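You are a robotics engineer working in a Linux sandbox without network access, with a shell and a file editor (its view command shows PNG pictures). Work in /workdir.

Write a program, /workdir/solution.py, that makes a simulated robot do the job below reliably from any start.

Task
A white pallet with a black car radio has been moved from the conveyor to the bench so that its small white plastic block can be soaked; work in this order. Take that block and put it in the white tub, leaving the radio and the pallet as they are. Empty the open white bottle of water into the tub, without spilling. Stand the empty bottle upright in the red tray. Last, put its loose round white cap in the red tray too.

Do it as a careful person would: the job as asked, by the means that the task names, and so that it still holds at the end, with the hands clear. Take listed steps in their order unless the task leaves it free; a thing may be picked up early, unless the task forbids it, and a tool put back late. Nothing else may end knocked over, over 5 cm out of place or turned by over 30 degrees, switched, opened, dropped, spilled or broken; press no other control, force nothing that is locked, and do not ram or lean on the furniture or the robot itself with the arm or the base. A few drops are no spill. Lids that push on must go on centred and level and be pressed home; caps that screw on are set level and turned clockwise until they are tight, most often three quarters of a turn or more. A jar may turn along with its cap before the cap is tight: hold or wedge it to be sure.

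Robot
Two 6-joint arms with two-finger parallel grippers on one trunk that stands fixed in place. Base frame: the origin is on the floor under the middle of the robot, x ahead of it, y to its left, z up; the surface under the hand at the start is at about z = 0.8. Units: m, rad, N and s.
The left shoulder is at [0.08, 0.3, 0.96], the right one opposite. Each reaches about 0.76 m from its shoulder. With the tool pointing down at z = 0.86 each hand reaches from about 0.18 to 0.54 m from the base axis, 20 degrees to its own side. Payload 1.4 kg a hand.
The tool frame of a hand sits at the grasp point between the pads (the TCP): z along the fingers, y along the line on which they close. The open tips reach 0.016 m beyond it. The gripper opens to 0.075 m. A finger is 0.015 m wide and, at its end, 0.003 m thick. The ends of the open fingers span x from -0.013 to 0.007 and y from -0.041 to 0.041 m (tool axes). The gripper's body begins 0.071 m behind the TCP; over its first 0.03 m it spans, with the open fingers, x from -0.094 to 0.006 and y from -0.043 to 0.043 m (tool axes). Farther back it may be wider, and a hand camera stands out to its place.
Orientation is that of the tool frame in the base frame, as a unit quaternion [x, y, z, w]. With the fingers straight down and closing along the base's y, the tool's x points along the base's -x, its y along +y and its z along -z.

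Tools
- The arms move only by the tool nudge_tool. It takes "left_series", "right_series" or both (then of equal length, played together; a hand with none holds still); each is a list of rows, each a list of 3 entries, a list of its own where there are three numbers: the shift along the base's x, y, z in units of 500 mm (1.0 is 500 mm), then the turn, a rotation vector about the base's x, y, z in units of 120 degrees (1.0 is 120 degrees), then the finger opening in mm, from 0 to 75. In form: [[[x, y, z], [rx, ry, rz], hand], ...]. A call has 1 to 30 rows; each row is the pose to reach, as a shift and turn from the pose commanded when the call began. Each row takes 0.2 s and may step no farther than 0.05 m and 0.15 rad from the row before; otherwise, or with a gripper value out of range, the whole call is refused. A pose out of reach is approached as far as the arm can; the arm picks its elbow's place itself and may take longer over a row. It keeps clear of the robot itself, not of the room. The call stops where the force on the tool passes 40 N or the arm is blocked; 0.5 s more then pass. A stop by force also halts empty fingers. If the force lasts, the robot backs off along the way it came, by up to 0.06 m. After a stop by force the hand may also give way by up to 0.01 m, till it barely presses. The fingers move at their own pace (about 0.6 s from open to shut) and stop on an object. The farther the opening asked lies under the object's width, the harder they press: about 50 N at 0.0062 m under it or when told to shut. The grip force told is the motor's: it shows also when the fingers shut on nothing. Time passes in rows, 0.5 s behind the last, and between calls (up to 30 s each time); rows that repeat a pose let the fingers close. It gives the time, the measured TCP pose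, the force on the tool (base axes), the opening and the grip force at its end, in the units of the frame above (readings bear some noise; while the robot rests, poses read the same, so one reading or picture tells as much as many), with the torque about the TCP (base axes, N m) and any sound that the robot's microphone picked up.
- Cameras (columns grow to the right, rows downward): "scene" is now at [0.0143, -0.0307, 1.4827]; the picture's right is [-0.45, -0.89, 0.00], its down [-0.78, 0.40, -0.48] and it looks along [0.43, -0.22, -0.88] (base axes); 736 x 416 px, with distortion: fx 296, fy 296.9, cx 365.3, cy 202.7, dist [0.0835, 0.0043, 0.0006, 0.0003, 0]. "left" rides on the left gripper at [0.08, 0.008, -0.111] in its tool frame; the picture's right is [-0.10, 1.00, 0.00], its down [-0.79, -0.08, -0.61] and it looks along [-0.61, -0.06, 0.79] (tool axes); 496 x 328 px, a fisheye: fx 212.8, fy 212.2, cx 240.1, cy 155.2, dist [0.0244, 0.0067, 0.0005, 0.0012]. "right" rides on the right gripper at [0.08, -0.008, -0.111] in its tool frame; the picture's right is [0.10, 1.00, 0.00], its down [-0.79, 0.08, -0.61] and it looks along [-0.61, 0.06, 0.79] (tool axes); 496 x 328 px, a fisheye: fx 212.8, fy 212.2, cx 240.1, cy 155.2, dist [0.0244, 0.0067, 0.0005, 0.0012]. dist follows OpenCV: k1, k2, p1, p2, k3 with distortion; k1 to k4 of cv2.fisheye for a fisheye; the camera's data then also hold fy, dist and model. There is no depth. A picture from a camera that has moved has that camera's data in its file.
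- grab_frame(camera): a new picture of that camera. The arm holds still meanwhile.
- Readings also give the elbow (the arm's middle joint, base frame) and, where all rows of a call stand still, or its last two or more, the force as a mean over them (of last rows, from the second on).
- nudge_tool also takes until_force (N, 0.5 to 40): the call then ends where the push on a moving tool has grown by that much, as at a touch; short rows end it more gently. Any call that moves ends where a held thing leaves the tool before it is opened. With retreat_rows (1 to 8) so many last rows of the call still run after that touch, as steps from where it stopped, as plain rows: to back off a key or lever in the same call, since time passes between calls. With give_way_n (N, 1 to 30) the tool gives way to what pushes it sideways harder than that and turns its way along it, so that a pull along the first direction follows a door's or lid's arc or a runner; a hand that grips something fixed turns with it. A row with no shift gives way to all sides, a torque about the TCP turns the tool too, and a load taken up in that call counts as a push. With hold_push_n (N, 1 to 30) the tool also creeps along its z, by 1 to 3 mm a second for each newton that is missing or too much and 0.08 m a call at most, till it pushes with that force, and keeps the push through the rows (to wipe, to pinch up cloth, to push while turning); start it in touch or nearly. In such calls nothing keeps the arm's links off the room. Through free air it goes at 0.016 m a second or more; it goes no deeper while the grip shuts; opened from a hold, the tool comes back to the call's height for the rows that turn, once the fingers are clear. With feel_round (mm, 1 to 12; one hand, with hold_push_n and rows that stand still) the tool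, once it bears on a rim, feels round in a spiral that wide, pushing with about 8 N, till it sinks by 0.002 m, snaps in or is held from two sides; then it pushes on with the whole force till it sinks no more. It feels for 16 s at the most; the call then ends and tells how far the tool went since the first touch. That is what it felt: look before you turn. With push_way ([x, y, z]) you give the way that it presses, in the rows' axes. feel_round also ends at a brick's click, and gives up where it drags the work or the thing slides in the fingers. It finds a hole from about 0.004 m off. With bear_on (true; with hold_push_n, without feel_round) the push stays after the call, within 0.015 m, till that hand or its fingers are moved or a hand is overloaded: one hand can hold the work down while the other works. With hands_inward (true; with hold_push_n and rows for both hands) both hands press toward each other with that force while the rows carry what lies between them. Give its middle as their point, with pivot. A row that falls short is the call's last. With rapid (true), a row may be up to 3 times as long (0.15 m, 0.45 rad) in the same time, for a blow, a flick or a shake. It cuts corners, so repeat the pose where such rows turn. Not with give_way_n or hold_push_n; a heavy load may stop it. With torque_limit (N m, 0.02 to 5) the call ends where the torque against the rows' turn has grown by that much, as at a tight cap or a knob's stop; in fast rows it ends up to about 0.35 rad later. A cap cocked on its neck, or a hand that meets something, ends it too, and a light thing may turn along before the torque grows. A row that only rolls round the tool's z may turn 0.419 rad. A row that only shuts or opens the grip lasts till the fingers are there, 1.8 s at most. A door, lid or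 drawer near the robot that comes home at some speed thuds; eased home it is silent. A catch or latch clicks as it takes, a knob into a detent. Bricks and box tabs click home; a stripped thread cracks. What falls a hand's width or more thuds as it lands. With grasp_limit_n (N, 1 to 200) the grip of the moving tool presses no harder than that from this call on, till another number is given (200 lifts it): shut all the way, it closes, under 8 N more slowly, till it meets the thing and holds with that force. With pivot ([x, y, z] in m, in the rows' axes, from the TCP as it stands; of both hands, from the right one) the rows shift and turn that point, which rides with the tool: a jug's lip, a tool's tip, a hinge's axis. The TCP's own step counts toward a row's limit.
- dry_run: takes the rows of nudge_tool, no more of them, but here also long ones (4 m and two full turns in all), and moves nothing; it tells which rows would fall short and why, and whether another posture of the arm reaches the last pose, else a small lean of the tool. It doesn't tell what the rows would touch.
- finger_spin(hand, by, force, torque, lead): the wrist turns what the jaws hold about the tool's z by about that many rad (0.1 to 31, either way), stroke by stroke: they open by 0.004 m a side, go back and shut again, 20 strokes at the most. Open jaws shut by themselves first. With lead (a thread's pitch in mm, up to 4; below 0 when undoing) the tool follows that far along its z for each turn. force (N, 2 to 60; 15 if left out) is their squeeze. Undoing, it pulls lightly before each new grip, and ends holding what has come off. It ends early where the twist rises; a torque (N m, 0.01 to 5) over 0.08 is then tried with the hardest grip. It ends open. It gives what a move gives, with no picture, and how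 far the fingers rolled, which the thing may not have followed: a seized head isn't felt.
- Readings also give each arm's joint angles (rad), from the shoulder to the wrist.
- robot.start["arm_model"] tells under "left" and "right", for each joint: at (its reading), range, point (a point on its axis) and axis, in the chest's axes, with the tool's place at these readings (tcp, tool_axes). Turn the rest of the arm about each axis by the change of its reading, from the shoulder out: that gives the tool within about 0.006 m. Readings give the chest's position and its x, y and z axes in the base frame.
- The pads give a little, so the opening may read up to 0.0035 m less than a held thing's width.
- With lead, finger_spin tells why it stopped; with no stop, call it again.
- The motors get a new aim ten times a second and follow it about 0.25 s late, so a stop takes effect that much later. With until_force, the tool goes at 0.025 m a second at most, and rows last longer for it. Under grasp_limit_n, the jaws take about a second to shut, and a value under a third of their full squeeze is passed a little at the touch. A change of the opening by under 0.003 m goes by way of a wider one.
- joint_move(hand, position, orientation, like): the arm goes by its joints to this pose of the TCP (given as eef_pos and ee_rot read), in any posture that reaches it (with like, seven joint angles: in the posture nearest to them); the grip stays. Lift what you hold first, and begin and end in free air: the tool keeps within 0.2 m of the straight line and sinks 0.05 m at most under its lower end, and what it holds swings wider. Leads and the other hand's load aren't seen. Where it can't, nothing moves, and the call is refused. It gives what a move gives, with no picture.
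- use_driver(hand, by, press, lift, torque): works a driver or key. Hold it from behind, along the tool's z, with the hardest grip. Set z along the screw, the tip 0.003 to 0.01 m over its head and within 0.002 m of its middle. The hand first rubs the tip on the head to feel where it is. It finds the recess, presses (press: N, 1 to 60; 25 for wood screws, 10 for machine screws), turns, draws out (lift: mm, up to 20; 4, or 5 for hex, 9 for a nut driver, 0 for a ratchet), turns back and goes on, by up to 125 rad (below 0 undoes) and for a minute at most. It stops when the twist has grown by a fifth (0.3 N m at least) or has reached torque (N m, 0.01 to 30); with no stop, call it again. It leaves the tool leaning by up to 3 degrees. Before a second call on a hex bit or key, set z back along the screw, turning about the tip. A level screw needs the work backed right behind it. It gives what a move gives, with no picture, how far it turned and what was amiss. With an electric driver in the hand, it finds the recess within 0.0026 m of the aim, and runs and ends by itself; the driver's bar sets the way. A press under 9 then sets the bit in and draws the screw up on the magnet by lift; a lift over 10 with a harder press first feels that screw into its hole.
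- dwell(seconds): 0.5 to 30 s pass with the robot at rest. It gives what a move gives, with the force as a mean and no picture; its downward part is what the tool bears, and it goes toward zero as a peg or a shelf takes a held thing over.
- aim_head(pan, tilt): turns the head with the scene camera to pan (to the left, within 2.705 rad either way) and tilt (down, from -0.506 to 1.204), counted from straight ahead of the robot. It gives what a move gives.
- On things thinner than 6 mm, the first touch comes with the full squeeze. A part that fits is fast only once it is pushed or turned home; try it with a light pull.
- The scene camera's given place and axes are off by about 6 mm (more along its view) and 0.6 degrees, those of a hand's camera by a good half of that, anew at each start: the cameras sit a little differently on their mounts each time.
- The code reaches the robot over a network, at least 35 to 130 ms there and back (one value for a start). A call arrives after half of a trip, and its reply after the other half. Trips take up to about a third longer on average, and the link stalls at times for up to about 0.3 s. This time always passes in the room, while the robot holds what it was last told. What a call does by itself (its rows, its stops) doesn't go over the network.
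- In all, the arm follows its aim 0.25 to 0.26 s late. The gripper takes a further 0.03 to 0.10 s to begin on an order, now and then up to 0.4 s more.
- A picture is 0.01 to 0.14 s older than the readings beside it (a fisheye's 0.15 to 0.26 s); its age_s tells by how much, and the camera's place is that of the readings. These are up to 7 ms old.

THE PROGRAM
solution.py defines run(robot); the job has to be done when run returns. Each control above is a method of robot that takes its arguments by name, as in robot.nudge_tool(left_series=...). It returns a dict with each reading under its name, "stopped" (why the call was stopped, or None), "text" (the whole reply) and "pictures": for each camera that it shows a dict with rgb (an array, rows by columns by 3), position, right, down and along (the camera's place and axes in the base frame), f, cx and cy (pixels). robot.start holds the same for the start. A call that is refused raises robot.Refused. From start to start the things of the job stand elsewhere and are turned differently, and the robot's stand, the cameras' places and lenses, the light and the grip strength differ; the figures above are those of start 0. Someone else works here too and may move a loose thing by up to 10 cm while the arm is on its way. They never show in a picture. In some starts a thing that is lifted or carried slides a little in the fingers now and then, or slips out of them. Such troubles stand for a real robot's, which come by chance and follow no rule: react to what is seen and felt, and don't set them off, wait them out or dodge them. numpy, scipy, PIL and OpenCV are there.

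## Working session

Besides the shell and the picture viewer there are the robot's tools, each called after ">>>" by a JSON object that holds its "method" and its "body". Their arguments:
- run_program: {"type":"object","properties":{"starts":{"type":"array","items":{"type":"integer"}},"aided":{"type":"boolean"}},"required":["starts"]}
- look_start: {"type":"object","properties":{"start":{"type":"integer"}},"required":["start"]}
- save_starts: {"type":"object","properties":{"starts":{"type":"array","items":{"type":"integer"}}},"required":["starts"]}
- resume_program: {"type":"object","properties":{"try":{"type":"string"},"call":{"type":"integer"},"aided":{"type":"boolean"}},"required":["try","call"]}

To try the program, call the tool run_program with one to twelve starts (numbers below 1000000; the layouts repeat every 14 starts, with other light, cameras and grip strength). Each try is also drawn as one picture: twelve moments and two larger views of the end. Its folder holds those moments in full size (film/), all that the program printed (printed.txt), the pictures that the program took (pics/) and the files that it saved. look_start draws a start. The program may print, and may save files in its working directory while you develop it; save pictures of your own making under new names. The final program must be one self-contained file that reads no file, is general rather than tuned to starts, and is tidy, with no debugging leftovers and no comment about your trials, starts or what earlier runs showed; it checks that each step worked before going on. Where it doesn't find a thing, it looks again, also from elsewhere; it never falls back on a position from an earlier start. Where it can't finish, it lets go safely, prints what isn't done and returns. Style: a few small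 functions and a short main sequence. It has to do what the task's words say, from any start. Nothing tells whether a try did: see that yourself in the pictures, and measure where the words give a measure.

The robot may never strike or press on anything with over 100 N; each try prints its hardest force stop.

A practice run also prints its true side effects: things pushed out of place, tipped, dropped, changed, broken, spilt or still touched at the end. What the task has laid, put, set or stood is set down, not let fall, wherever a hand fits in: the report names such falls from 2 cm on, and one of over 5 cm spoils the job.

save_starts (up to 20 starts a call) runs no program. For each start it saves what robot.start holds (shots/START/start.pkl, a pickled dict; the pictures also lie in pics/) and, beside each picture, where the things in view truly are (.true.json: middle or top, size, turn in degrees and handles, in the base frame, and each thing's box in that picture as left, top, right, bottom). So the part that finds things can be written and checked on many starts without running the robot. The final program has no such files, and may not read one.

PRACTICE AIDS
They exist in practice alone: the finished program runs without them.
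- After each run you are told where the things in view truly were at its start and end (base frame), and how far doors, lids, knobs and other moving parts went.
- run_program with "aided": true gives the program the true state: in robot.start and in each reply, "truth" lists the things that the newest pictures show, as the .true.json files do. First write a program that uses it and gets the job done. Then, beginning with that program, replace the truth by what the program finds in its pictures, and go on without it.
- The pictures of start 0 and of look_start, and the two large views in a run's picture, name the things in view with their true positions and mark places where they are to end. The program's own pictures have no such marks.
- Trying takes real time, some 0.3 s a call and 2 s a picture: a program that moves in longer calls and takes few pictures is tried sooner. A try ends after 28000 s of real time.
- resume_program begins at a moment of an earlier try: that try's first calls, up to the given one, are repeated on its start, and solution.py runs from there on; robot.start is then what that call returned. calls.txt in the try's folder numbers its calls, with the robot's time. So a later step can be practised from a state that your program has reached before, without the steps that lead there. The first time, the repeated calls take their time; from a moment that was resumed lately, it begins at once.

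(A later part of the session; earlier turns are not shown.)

>>> {"method": "run_program", "body": {"starts": [73,67,68,65,60,69], "aided": true}}

```text
start 73: the program ran to its end; ended at 274 s after 134 calls; force stops 0; side effects: none; picture: runs/019_start73/film.png
truly, at the start (base frame, m): small white edge block middle [0.504, 0.151, 0.809], turned 93.0 degrees; sponge tub middle [0.585, -0.072, 0.82], turned -172.0 degrees; rinse water bottle middle [0.622, -0.205, 0.874], turned -9.0 degrees; reject tray top [0.507, -0.288, 0.804], turned 180.0 degrees; lid middle [0.45, 0.01, 0.808], turned -90.0 degrees; reject tray middle [0.507, -0.288, 0.827], turned 180.0 degrees; radio volume knob middle [0.57, 0.248, 0.855], turned to 0.0 degrees (shut 0.0, open 270.0); radio mute key middle [0.582, 0.256, 0.888], slid to -0.0 (shut 0.0, open 0.001); radio aux key middle [0.584, 0.256, 0.904], slid to -0.0 (shut 0.0, open 0.001); radio test key middle [0.58, 0.237, 0.888], slid to -0.0 (shut 0.0, open 0.001); radio disc key middle [0.582, 0.237, 0.904], slid to -0.0 (shut 0.0, open 0.001); radio fm key middle [0.586, 0.256, 0.92], slid to -0.0 (shut 0.0, open 0.001); radio am key middle [0.584, 0.237, 0.92], slid to -0.0 (shut 0.0, open 0.001); radio lower left soft key middle [0.577, 0.211, 0.881], slid to -0.0 (shut 0.0, open 0.001); radio power key middle [0.588, 0.246, 0.936], slid to -0.0 (shut 0.0, open 0.001); radio upper left soft key middle [0.58, 0.211, 0.902], slid to -0.0 (shut 0.0, open 0.001)
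truly, at the end (base frame, m): sponge tub middle [0.585, -0.072, 0.82], turned -172.0 degrees; rinse water bottle middle [0.521, -0.251, 0.878], turned -68.0 degrees; reject tray top [0.507, -0.288, 0.804], turned 180.0 degrees; lid middle [0.531, -0.315, 0.812], turned -32.0 degrees; reject tray middle [0.507, -0.288, 0.827], turned 180.0 degrees; blue print button middle [0.484, 0.68, 0.877], slid to -0.0 (shut 0.0, open 0.002); label printer middle [0.526, 0.71, 0.839], turned -90.0 degrees; printer lid middle [0.56, 0.71, 0.882], turned to -0.0 degrees (shut 0.0, open 110.0); marker pen middle [0.455, 0.835, 0.809], turned -20.0 degrees; radio fm key middle [0.586, 0.256, 0.92], slid to -0.0 (shut 0.0, open 0.001); radio power key middle [0.588, 0.246, 0.936], slid to -0.0 (shut 0.0, open 0.001); radio aux key middle [0.584, 0.256, 0.904], slid to -0.0 (shut 0.0, open 0.001); radio mute key middle [0.582, 0.256, 0.888], slid to -0.0 (shut 0.0, open 0.001); radio am key middle [0.584, 0.237, 0.92], slid to -0.0 (shut 0.0, open 0.001); radio disc key middle [0.582, 0.237, 0.904], slid to -0.0 (shut 0.0, open 0.001); sponge middle [0.68, 0.515, 0.816]
truly, parts that move: radio volume knob turns from 0 (shut) to 270 (open) degrees: 0 at the start, 0 to 0 on the way, 0 at the end; radio mute key slides from 0 (shut) to 1 (open) mm: -0 at the start, -0 to -0 on the way, -0 at the end; radio aux key slides from 0 (shut) to 1 (open) mm: -0 at the start, -0 to -0 on the way, -0 at the end; radio test key slides from 0 (shut) to 1 (open) mm: -0 at the start, -0 to -0 on the way, -0 at the end; radio disc key slides from 0 (shut) to 1 (open) mm: -0 at the start, -0 to -0 on the way, -0 at the end; radio fm key slides from 0 (shut) to 1 (open) mm: -0 at the start, -0 to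 -0 on the way, -0 at the end; radio am key slides from 0 (shut) to 1 (open) mm: -0 at the start, -0 to -0 on the way, -0 at the end; radio lower left soft key slides from 0 (shut) to 1 (open) mm: -0 at the start, -0 to -0 on the way, -0 at the end
Done.

start 67: the program ran to its end; ended at 292 s after 149 calls; force stops 0; side effects: none; picture: runs/019_start67/film.png
truly, at the start (base frame, m): small white edge block middle [0.522, 0.192, 0.809], turned -90.0 degrees; sponge tub middle [0.57, -0.03, 0.82], turned 0.0 degrees; rinse water bottle middle [0.696, -0.045, 0.874], turned 45.0 degrees; reject tray top [0.489, -0.266, 0.804], turned 17.0 degrees; lid middle [0.45, 0.06, 0.808], turned -90.0 degrees; reject tray middle [0.489, -0.266, 0.827], turned 17.0 degrees; radio volume knob middle [0.57, 0.298, 0.855], turned to 0.0 degrees (shut 0.0, open 270.0); radio test key middle [0.58, 0.287, 0.888], slid to -0.0 (shut 0.0, open 0.001); radio lower left soft key middle [0.577, 0.261, 0.881], slid to -0.0 (shut 0.0, open 0.001); radio mute key middle [0.582, 0.306, 0.888], slid to -0.0 (shut 0.0, open 0.001); radio disc key middle [0.582, 0.287, 0.904], slid to -0.0 (shut 0.0, open 0.001); radio upper left soft key middle [0.58, 0.261, 0.902], slid to -0.0 (shut 0.0, open 0.001); radio aux key middle [0.584, 0.306, 0.904], slid to -0.0 (shut 0.0, open 0.001); radio am key middle [0.584, 0.287, 0.92], slid to -0.0 (shut 0.0, open 0.001); radio fm key middle [0.586, 0.306, 0.92], slid to -0.0 (shut 0.0, open 0.001); radio back key middle [0.571, 0.226, 0.844], slid to -0.0 (shut 0.0, open 0.001)
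truly, at the end (base frame, m): small white edge block middle [0.589, -0.043, 0.811], turned -168.0 degrees; sponge tub middle [0.57, -0.03, 0.82], turned 0.0 degrees; rinse water bottle middle [0.516, -0.297, 0.878], turned 59.0 degrees; reject tray top [0.489, -0.266, 0.804], turned 17.0 degrees; lid middle [0.479, -0.241, 0.812], turned -91.0 degrees; reject tray middle [0.489, -0.266, 0.827], turned 17.0 degrees; blue print button middle [0.484, 0.73, 0.877], slid to -0.0 (shut 0.0, open 0.002); label printer middle [0.526, 0.76, 0.839], turned -90.0 degrees; printer lid middle [0.56, 0.76, 0.882], turned to -0.0 degrees (shut 0.0, open 110.0); radio fm key middle [0.586, 0.306, 0.92], slid to -0.0 (shut 0.0, open 0.001); radio power key middle [0.588, 0.296, 0.936], slid to -0.0 (shut 0.0, open 0.001); radio aux key middle [0.584, 0.306, 0.904], slid to -0.0 (shut 0.0, open 0.001); radio mute key middle [0.582, 0.306, 0.888], slid to -0.0 (shut 0.0, open 0.001); radio am key middle [0.584, 0.287, 0.92], slid to -0.0 (shut 0.0, open 0.001); radio disc key middle [0.582, 0.287, 0.904], slid to -0.0 (shut 0.0, open 0.001); radio test key middle [0.58, 0.287, 0.888], slid to -0.0 (shut 0.0, open 0.001)
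truly, parts that move: radio volume knob turns from 0 (shut) to 270 (open) degrees: 0 at the start, 0 to 0 on the way, 0 at the end; radio test key slides from 0 (shut) to 1 (open) mm: -0 at the start, -0 to -0 on the way, -0 at the end; radio lower left soft key slides from 0 (shut) to 1 (open) mm: -0 at the start, -0 to -0 on the way, -0 at the end; radio mute key slides from 0 (shut) to 1 (open) mm: -0 at the start, -0 to -0 on the way, -0 at the end; radio disc key slides from 0 (shut) to 1 (open) mm: -0 at the start, -0 to -0 on the way, -0 at the end; radio upper left soft key slides from 0 (shut) to 1 (open) mm: -0 at the start, -0 to -0 on the way, -0 at the end; radio aux key slides from 0 (shut) to 1 (open) mm: -0 at the start, -0 to -0 on the way, -0 at the end; radio am key slides from 0 (shut) to 1 (open) mm: -0 at the start, -0 to -0 on the way, -0 at the end
the block is not where it was
Done.

start 68: the program ran to its end; ended at 266 s after 137 calls; force stops 0; side effects: none; picture: runs/019_start68/film.png
truly, at the start (base frame, m): small white edge block middle [0.472, 0.192, 0.809], turned -90.0 degrees; sponge tub middle [0.494, -0.045, 0.82], turned 178.0 degrees; rinse water bottle middle [0.68, -0.056, 0.874], turned 162.0 degrees; reject tray top [0.413, -0.249, 0.804], turned -14.0 degrees; lid middle [0.4, 0.06, 0.808], turned -90.0 degrees; reject tray middle [0.413, -0.249, 0.827], turned -14.0 degrees; radio volume knob middle [0.52, 0.298, 0.855], turned to 0.0 degrees (shut 0.0, open 270.0); radio test key middle [0.53, 0.287, 0.888], slid to -0.0 (shut 0.0, open 0.001); radio lower left soft key middle [0.527, 0.261, 0.881], slid to -0.0 (shut 0.0, open 0.001); radio am key middle [0.534, 0.287, 0.92], slid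 to -0.0 (shut 0.0, open 0.001); radio power key middle [0.538, 0.296, 0.936], slid to -0.0 (shut 0.0, open 0.001); radio back key middle [0.521, 0.226, 0.844], slid to -0.0 (shut 0.0, open 0.001); radio seek key middle [0.52, 0.2, 0.844], slid to -0.0 (shut 0.0, open 0.001); radio tone key middle [0.521, 0.174, 0.844], slid to -0.0 (shut 0.0, open 0.001); radio lower right soft key middle [0.527, 0.138, 0.881], slid to -0.0 (shut 0.0, open 0.001); radio upper right soft key middle [0.53, 0.138, 0.902], slid to -0.0 (shut 0.0, open 0.001)
truly, at the end (base frame, m): small white edge block middle [0.498, -0.047, 0.811], turned -177.0 degrees; sponge tub middle [0.494, -0.045, 0.82], turned 178.0 degrees; rinse water bottle middle [0.432, -0.215, 0.878], turned 80.0 degrees; reject tray top [0.413, -0.249, 0.804], turned -14.0 degrees; lid middle [0.419, -0.278, 0.812], turned -14.0 degrees; reject tray middle [0.413, -0.249, 0.827], turned -14.0 degrees; blue print button middle [0.434, 0.73, 0.877], slid to -0.0 (shut 0.0, open 0.002); radio fm key middle [0.536, 0.306, 0.92], slid to -0.0 (shut 0.0, open 0.001); radio power key middle [0.538, 0.296, 0.936], slid to -0.0 (shut 0.0, open 0.001); printer lid middle [0.51, 0.76, 0.882], turned to -0.0 degrees (shut 0.0, open 110.0); radio aux key middle [0.534, 0.306, 0.904], slid to -0.0 (shut 0.0, open 0.001); label printer middle [0.476, 0.76, 0.839], turned -90.0 degrees; radio mute key middle [0.532, 0.306, 0.888], slid to -0.0 (shut 0.0, open 0.001); radio am key middle [0.534, 0.287, 0.92], slid to -0.0 (shut 0.0, open 0.001); radio disc key middle [0.532, 0.287, 0.904], slid to -0.0 (shut 0.0, open 0.001); radio test key middle [0.53, 0.287, 0.888], slid to -0.0 (shut 0.0, open 0.001)
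truly, parts that move: radio volume knob turns from 0 (shut) to 270 (open) degrees: 0 at the start, 0 to 0 on the way, 0 at the end; radio test key slides from 0 (shut) to 1 (open) mm: -0 at the start, -0 to -0 on the way, -0 at the end; radio lower left soft key slides from 0 (shut) to 1 (open) mm: -0 at the start, -0 to -0 on the way, -0 at the end; radio am key slides from 0 (shut) to 1 (open) mm: -0 at the start, -0 to -0 on the way, -0 at the end; radio power key slides from 0 (shut) to 1 (open) mm: -0 at the start, -0 to -0 on the way, -0 at the end; radio back key slides from 0 (shut) to 1 (open) mm: -0 at the start, -0 to -0 on the way, -0 at the end; radio seek key slides from 0 (shut) to 1 (open) mm: -0 at the start, -0 to -0 on the way, -0 at the end; radio tone key slides from 0 (shut) to 1 (open) mm: -0 at the start, -0 to -0 on the way, -0 at the end
Done.

start 65: the program ran to its end; ended at 289 s after 153 calls; force stops 0; side effects: none; picture: runs/019_start65/film.png
truly, at the start (base frame, m): small white edge block middle [0.522, 0.142, 0.809], turned -90.0 degrees; sponge tub middle [0.525, -0.126, 0.82], turned -106.0 degrees; rinse water bottle middle [0.718, -0.09, 0.874], turned -176.0 degrees; reject tray top [0.459, -0.317, 0.804], turned 143.0 degrees; lid middle [0.45, 0.01, 0.808], turned -90.0 degrees; reject tray middle [0.459, -0.317, 0.827], turned 143.0 degrees; radio volume knob middle [0.57, 0.248, 0.855], turned to 0.0 degrees (shut 0.0, open 270.0); radio mute key middle [0.582, 0.256, 0.888], slid to -0.0 (shut 0.0, open 0.001); radio aux key middle [0.584, 0.256, 0.904], slid to -0.0 (shut 0.0, open 0.001); radio test key middle [0.58, 0.237, 0.888], slid to -0.0 (shut 0.0, open 0.001); radio disc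 key middle [0.582, 0.237, 0.904], slid to -0.0 (shut 0.0, open 0.001); radio fm key middle [0.586, 0.256, 0.92], slid to -0.0 (shut 0.0, open 0.001); radio lower left soft key middle [0.577, 0.211, 0.881], slid to -0.0 (shut 0.0, open 0.001); radio am key middle [0.584, 0.237, 0.92], slid to -0.0 (shut 0.0, open 0.001); radio upper left soft key middle [0.58, 0.211, 0.902], slid to -0.0 (shut 0.0, open 0.001); radio power key middle [0.588, 0.246, 0.936], slid to -0.0 (shut 0.0, open 0.001)
truly, at the end (base frame, m): sponge tub middle [0.525, -0.126, 0.82], turned -106.0 degrees; rinse water bottle middle [0.492, -0.276, 0.878], turned 64.0 degrees; reject tray top [0.465, -0.313, 0.804], turned 143.0 degrees; lid middle [0.467, -0.324, 0.812], turned -28.0 degrees; reject tray middle [0.465, -0.313, 0.827], turned 143.0 degrees; blue print button middle [0.484, 0.68, 0.877], slid to -0.0 (shut 0.0, open 0.002); label printer middle [0.526, 0.71, 0.839], turned -90.0 degrees; printer lid middle [0.56, 0.71, 0.882], turned to -0.0 degrees (shut 0.0, open 110.0); marker pen middle [0.455, 0.835, 0.809], turned -20.0 degrees; radio fm key middle [0.586, 0.256, 0.92], slid to -0.0 (shut 0.0, open 0.001); radio power key middle [0.588, 0.246, 0.936], slid to -0.0 (shut 0.0, open 0.001); radio aux key middle [0.584, 0.256, 0.904], slid to -0.0 (shut 0.0, open 0.001); radio mute key middle [0.582, 0.256, 0.888], slid to -0.0 (shut 0.0, open 0.001); sponge middle [0.68, 0.515, 0.816]; radio am key middle [0.584, 0.237, 0.92], slid to -0.0 (shut 0.0, open 0.001); radio disc key middle [0.582, 0.237, 0.904], slid to -0.0 (shut 0.0, open 0.001)
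truly, parts that move: radio volume knob turns from 0 (shut) to 270 (open) degrees: 0 at the start, 0 to 0 on the way, 0 at the end; radio mute key slides from 0 (shut) to 1 (open) mm: -0 at the start, -0 to -0 on the way, -0 at the end; radio aux key slides from 0 (shut) to 1 (open) mm: -0 at the start, -0 to -0 on the way, -0 at the end; radio test key slides from 0 (shut) to 1 (open) mm: -0 at the start, -0 to -0 on the way, -0 at the end; radio disc key slides from 0 (shut) to 1 (open) mm: -0 at the start, -0 to -0 on the way, -0 at the end; radio fm key slides from 0 (shut) to 1 (open) mm: -0 at the start, -0 to -0 on the way, -0 at the end; radio lower left soft key slides from 0 (shut) to 1 (open) mm: -0 at the start, -0 to -0 on the way, -0 at the end; radio am key slides from 0 (shut) to 1 (open) mm: -0 at the start, -0 to -0 on the way, -0 at the end
the block is not where it was
Done.

start 60: the program ran to its end; ended at 363 s after 194 calls; force stops 0; side effects: none; picture: runs/019_start60/film.png
truly, at the start (base frame, m): small white edge block middle [0.472, 0.142, 0.809], turned -90.0 degrees; sponge tub middle [0.463, -0.096, 0.82], turned -94.0 degrees; rinse water bottle middle [0.631, -0.109, 0.874], turned -95.0 degrees; reject tray top [0.443, -0.259, 0.804], turned 99.0 degrees; lid middle [0.4, 0.01, 0.808], turned -90.0 degrees; reject tray middle [0.443, -0.259, 0.827], turned 99.0 degrees; radio volume knob middle [0.52, 0.248, 0.855], turned to 0.0 degrees (shut 0.0, open 270.0); radio mute key middle [0.532, 0.256, 0.888], slid to -0.0 (shut 0.0, open 0.001); radio aux key middle [0.534, 0.256, 0.904], slid to -0.0 (shut 0.0, open 0.001); radio test key middle [0.53, 0.237, 0.888], slid to -0.0 (shut 0.0, open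 0.001); radio fm key middle [0.536, 0.256, 0.92], slid to -0.0 (shut 0.0, open 0.001); radio disc key middle [0.532, 0.237, 0.904], slid to -0.0 (shut 0.0, open 0.001); radio am key middle [0.534, 0.237, 0.92], slid to -0.0 (shut 0.0, open 0.001); radio lower left soft key middle [0.527, 0.211, 0.881], slid to -0.0 (shut 0.0, open 0.001); radio power key middle [0.538, 0.246, 0.936], slid to -0.0 (shut 0.0, open 0.001); radio upper left soft key middle [0.53, 0.211, 0.902], slid to -0.0 (shut 0.0, open 0.001)
truly, at the end (base frame, m): small white edge block middle [0.481, -0.097, 0.811], turned -91.0 degrees; sponge tub middle [0.463, -0.095, 0.82], turned -93.0 degrees; rinse water bottle middle [0.489, -0.227, 0.878], turned -142.0 degrees; reject tray top [0.445, -0.224, 0.804], turned 96.0 degrees; lid middle [0.429, -0.237, 0.812], turned -57.0 degrees; reject tray middle [0.445, -0.224, 0.827], turned 96.0 degrees; blue print button middle [0.434, 0.68, 0.877], slid to -0.0 (shut 0.0, open 0.002); printer lid middle [0.51, 0.71, 0.882], turned to -0.0 degrees (shut 0.0, open 110.0); label printer middle [0.476, 0.71, 0.839], turned -90.0 degrees; radio fm key middle [0.536, 0.256, 0.92], slid to -0.0 (shut 0.0, open 0.001); radio power key middle [0.538, 0.246, 0.936], slid to -0.0 (shut 0.0, open 0.001); marker pen middle [0.405, 0.835, 0.809], turned -20.0 degrees; radio aux key middle [0.534, 0.256, 0.904], slid to -0.0 (shut 0.0, open 0.001); sponge middle [0.63, 0.515, 0.816]; radio mute key middle [0.532, 0.256, 0.888], slid to -0.0 (shut 0.0, open 0.001); radio am key middle [0.534, 0.237, 0.92], slid to -0.0 (shut 0.0, open 0.001)
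truly, parts that move: radio volume knob turns from 0 (shut) to 270 (open) degrees: 0 at the start, 0 to 0 on the way, 0 at the end; radio mute key slides from 0 (shut) to 1 (open) mm: -0 at the start, -0 to -0 on the way, -0 at the end; radio aux key slides from 0 (shut) to 1 (open) mm: -0 at the start, -0 to -0 on the way, -0 at the end; radio test key slides from 0 (shut) to 1 (open) mm: -0 at the start, -0 to -0 on the way, -0 at the end; radio fm key slides from 0 (shut) to 1 (open) mm: -0 at the start, -0 to -0 on the way, -0 at the end; radio disc key slides from 0 (shut) to 1 (open) mm: -0 at the start, -0 to -0 on the way, -0 at the end; radio am key slides from 0 (shut) to 1 (open) mm: -0 at the start, -0 to -0 on the way, -0 at the end; radio lower left soft key slides from 0 (shut) to 1 (open) mm: -0 at the start, -0 to -0 on the way, -0 at the end
the block is not where it was
the right hand does not get to its place
the right hand does not get to its place
the right hand does not get to its place
the bottle does not come down
the right hand does not get to its place
Done.

start 69: the program ran to its end; ended at 271 s after 135 calls; force stops 0; side effects: none; picture: runs/019_start69/film.png
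truly, at the start (base frame, m): small white edge block middle [0.522, 0.242, 0.809], turned -90.0 degrees; sponge tub middle [0.559, 0.018, 0.82], turned 7.0 degrees; rinse water bottle middle [0.62, -0.095, 0.874], turned 170.0 degrees; reject tray top [0.456, -0.195, 0.804], turned -43.0 degrees; lid middle [0.45, 0.11, 0.808], turned -90.0 degrees; reject tray middle [0.456, -0.195, 0.827], turned -43.0 degrees; radio lower left soft key middle [0.577, 0.311, 0.881], slid to -0.0 (shut 0.0, open 0.001); radio back key middle [0.571, 0.276, 0.844], slid to -0.0 (shut 0.0, open 0.001); radio volume knob middle [0.57, 0.348, 0.855], turned to 0.0 degrees (shut 0.0, open 270.0); radio upper left soft key middle [0.58, 0.311, 0.902], slid to -0.0 (shut 0.0, open 0.001); radio test key middle [0.58, 0.337, 0.888], slid to -0.0 (shut 0.0, open 0.001); radio seek key middle [0.57, 0.25, 0.844], slid to -0.0 (shut 0.0, open 0.001); radio disc key middle [0.582, 0.337, 0.904], slid to -0.0 (shut 0.0, open 0.001); radio mute key middle [0.582, 0.356, 0.888], slid to -0.0 (shut 0.0, open 0.001); radio am key middle [0.584, 0.337, 0.92], slid to -0.0 (shut 0.0, open 0.001); radio aux key middle [0.584, 0.356, 0.904], slid to -0.0 (shut 0.0, open 0.001)
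truly, at the end (base frame, m): sponge tub middle [0.559, 0.018, 0.82], turned 7.0 degrees; rinse water bottle middle [0.482, -0.161, 0.878], turned -153.0 degrees; reject tray top [0.456, -0.195, 0.804], turned -43.0 degrees; lid middle [0.441, -0.208, 0.812], turned -83.0 degrees; reject tray middle [0.456, -0.195, 0.827], turned -43.0 degrees; radio fm key middle [0.586, 0.356, 0.92], slid to -0.0 (shut 0.0, open 0.001); radio power key middle [0.588, 0.346, 0.936], slid to -0.0 (shut 0.0, open 0.001); radio aux key middle [0.584, 0.356, 0.904], slid to -0.0 (shut 0.0, open 0.001); radio mute key middle [0.582, 0.356, 0.888], slid to -0.0 (shut 0.0, open 0.001); radio am key middle [0.584, 0.337, 0.92], slid to -0.0 (shut 0.0, open 0.001); radio disc key middle [0.582, 0.337, 0.904], slid to -0.0 (shut 0.0, open 0.001); radio test key middle [0.58, 0.337, 0.888], slid to -0.0 (shut 0.0, open 0.001); radio volume knob middle [0.57, 0.348, 0.855], turned to 0.0 degrees (shut 0.0, open 270.0); radio upper left soft key middle [0.58, 0.311, 0.902], slid to -0.0 (shut 0.0, open 0.001); radio lower left soft key middle [0.577, 0.311, 0.881], slid to -0.0 (shut 0.0, open 0.001); label printer middle [0.526, 0.81, 0.839], turned -90.0 degrees
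truly, parts that move: radio lower left soft key slides from 0 (shut) to 1 (open) mm: -0 at the start, -0 to -0 on the way, -0 at the end; radio back key slides from 0 (shut) to 1 (open) mm: -0 at the start, -0 to -0 on the way, -0 at the end; radio volume knob turns from 0 (shut) to 270 (open) degrees: 0 at the start, 0 to 0 on the way, 0 at the end; radio upper left soft key slides from 0 (shut) to 1 (open) mm: -0 at the start, -0 to -0 on the way, -0 at the end; radio test key slides from 0 (shut) to 1 (open) mm: -0 at the start, -0 to -0 on the way, -0 at the end; radio seek key slides from 0 (shut) to 1 (open) mm: -0 at the start, -0 to -0 on the way, -0 at the end; radio disc key slides from 0 (shut) to 1 (open) mm: -0 at the start, -0 to -0 on the way, -0 at the end; radio mute key slides from 0 (shut) to 1 (open) mm: -0 at the start, -0 to -0 on the way, -0 at the end
Done.
```

```bash
cd /workdir && python3 rep.py '019*' | sed 's/hand out of reach[^}]*}/OOR}/g' | cut -c1-600
```

```text
019_start60 s0.04 
  8.3 take block l m0.001 h0 l45 blo1.37/19 blo1.36/3 <block moved -43,71,0 t0> <block moved -7,11,0 t0> blo0.46/12 **30.0 the block is not where it was** s0.04 
  41.3 take block l m0.026 h0 l36 blo1.38/1 blo1.33/2 cl-1,0,-2 w49.6 rel m0.02 h-5 l31 (h0.98/-5) tub1.04/7 foot0,-1,2 s0.14 
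  92.9 take bottle r m0.017 h65 l56 bot0.74/8 bot0.77/0 bot0.85/2 bot0.86/1 cl3,2,1 w57.6 (h1.03/-2) tub1.12/4 pour -70,15 r0.025 (h1.04/-2) entry0.32/20 mouth-4,3,-5,t1 s0.28 (h1.0/2) tra1.18/10 (h1.0/-1) tra1.21/1 T-0.177 <tray moved 2,35,0 t0> {210.2 "right OOR} {211.0 "right OOR} {211.8 "right OOR} {212.6 "right OOR} **212.6 the right hand does not get to its place** {213.4 "right OOR} {214.3 "right OOR} {215.1 "right OOR} {215.9 "right OOR} **215.9 the right hand does not get to its place** {216.7 "right OOR} {217.5 "right OOR} {218.3 "right OOR} {219.1 "right OOR} **219.1 the right hand 
  309.7 take cap r m0.027 h-35 l36 cap1.08/10 cap1.11/1 cap1.15/3 cl1,-1,0 w28.3 rel m0.011 h0 l46 (h0.85/1) tra1.29/3 foot-0,0,-1 s0.29
019_start65 s0.04 
  8.0 take block l m-0.0 h0 l42 blo1.4/9 blo1.41/1 <block moved -23,94,0 t0> blo0.57/8 **29.5 the block is not where it was** s0.04 
  40.6 take block l m0.021 h1 l45 blo1.42/2 blo1.24/3 cl4,-0,2 w49.3 rel m0.018 h-21 l46 (h0.86/-0) tub1.17/8 (h1.0/-1) tub1.26/1 foot1,-0,-1 <block moved 1,-1,-8 t0> s0.14 
  96.7 take bottle r m0.02 h40 l65 bot0.71/6 bot0.89/2 bot0.92/3 cl1,-0,1 w59.0 (h0.88/1) tub1.0/3 pour -70,15 r0.022 (h1.0/1) entry0.43/24 mouth-8,8,-16,t9 s0.29 (h1.01/-1) tra1.23/14 (h1.05/0) tra1.22/2 foot1,0,1 (h0.81/7) entry0.79/17 <bottle moved 6,0,-3 t8> <tray moved 5,2,0 t0> foot2,-2,10 <bottle moved -1,9,-2 t0> s0.29 
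  234.8 take cap r m0.028 h-15 l36 cap1.11/18 cap1.11/2 cap1.12/2 cl1,-0,-2 w28.4 rel m0.012 h48 l47 (h1.06/3) tra1.24/12 (h0.74/-1) tra1.27/1 foot0,0,2 s0.30
019_start67 s-0.06 
  8.1 take block l m-0.001 h0 l45 <block moved -13,29,0 t0> <block moved -27,61,0 t0> blo1.18/96 **23.8 the block is not where it was** s-0.06 
  35.0 take block l m0.025 h4 l39 blo1.35/10 blo1.37/3 blo1.39/1 cl0,0,-1 w49.4 rel m0.014 h-68 l42 (h1.17/-14) tub1.06/15 (h1.2/-0) tub1.09/3 foot1,-1,4 s0.04 
  94.3 take bottle r m0.027 h35 l59 bot0.62/17 bot0.74/3 bot0.79/4 bot0.87/6 cl2,1,1 w58.0 (h0.99/5) tub1.04/3 pour 130,-35 r0.023 (h1.01/-2) entry0.63/7 mouth0,-5,-7,t2 s0.21 (h0.95/-6) tra1.3/6 foot-1,1,0 (h0.89/-0) entry1.08/6 foot3,-0,5 s0.19 
  234.3 take cap r m0.028 h30 l36 cap1.14/9 cap1.11/1 cap1.01/1 cl2,-0,-1 w28.7 rel m0.008 h29 l35 (h1.05/1) tra1.3/12 (h1.07/-0) tra1.27/1 foot3,0,2 s0.21
019_start68 s0.07 
  8.0 take block l m0.0 h1 l45 blo1.38/13 blo1.37/2 blo1.38/1 cl3,-1,3 w49.2 rel m0.02 h-78 l33 (h1.25/1) tub1.12/9 (h1.26/-0) tub1.08/3 foot1,-2,5 s0.19 
  67.5 take bottle r m0.02 h40 l62 bot0.66/17 bot0.7/3 bot0.81/4 bot0.78/4 cl2,1,5 w58.7 (h0.85/3) tub1.09/12 (h0.95/0) tub1.04/1 pour -50,15 r0.022 (h0.95/-1) entry0.7/3 mouth4,0,2,t2 s0.35 (h0.92/0) tra1.17/16 (h0.93/-0) tra1.21/1 foot-0,1,0 (h0.22/28) entry0.91/18 foot2,1,5 s0.35 
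  210.3 take cap r m0.028 h-10 l36 cap1.08/1 cap1.09/2 cl-2,0,-1 w28.6 rel m0.008 h69 l45 (h0.54/0) tra1.25/11 (h0.65/4) tra1.28/1 foot-0,0,-0 s0.36
019_start69 s0.02 
  8.3 take block l m0.003 h1 l45 blo1.43/16 blo1.43/2 blo1.41/3 cl3,0,1 w49.5 rel m0.019 h-72 l38 (h1.07/-0) tub1.05/6 foot-1,-0,-1 <block moved 0,2,-10 t0> s0.15 
  69.5 take bottle r m0.02 h-15 l56 bot0.74/13 bot0.68/3 bot0.64/6 bot0.79/5 cl-0,0,-1 w59.1 (h1.04/-3) tub0.96/13 (h1.04/-1) tub0.97/1 pour -50,45 r0.022 (h0.99/-0) entry1.06/7 mouth4,8,-5,t0 s0.31 (h1.04/-1) tra1.33/9 (h1.06/0) tra1.34/1 foot1,0,-0 (h0.87/-0) entry0.91/10 foot2,0,4 s0.31 
  218.6 take cap r m0.027 h40 l36 cap1.08/4 cap0.94/2 cl-1,0,-1 w28.5 rel m0.011 h49 l46 (h0.76/17) tra1.25/7 foot0,0,-1 s0.30
019_start73 s0.07 
  8.2 take block l m0.017 h1 l45 blo1.0/13 blo1.07/2 blo0.98/2 cl-1,1,-1 w49.6 rel m0.011 h-59 l45 (h0.79/-4) tub1.05/6 foot-1,1,-1 <block moved -2,1,-11 t0> s0.19 
  65.3 take bottle r m0.016 h45 l59 bot0.53/12 bot0.61/5 bot0.72/4 bot0.82/5 cl1,0,1 w58.8 (h0.94/1) tub1.1/10 (h1.06/0) tub1.19/6 pour 120,-25 r0.022 (h0.9/-2) entry0.35/19 mouth-3,4,5,t3 s0.33 (h1.13/3) tra1.36/13 (h1.21/0) tra1.36/1 foot-0,0,1 (h0.92/3) entry1.15/10 foot3,1,6 s0.34 
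  216.5 take cap r m0.028 h-5 l36 cap1.18/10 cap1.17/2 cap1.18/1 cl1,0,-1 w28.6 rel m0.006 h79 l46 (h0.7/1) tra1.26/15 (h0.53/1) tra1.35/1 foot-0,0,-0 s0.34
```

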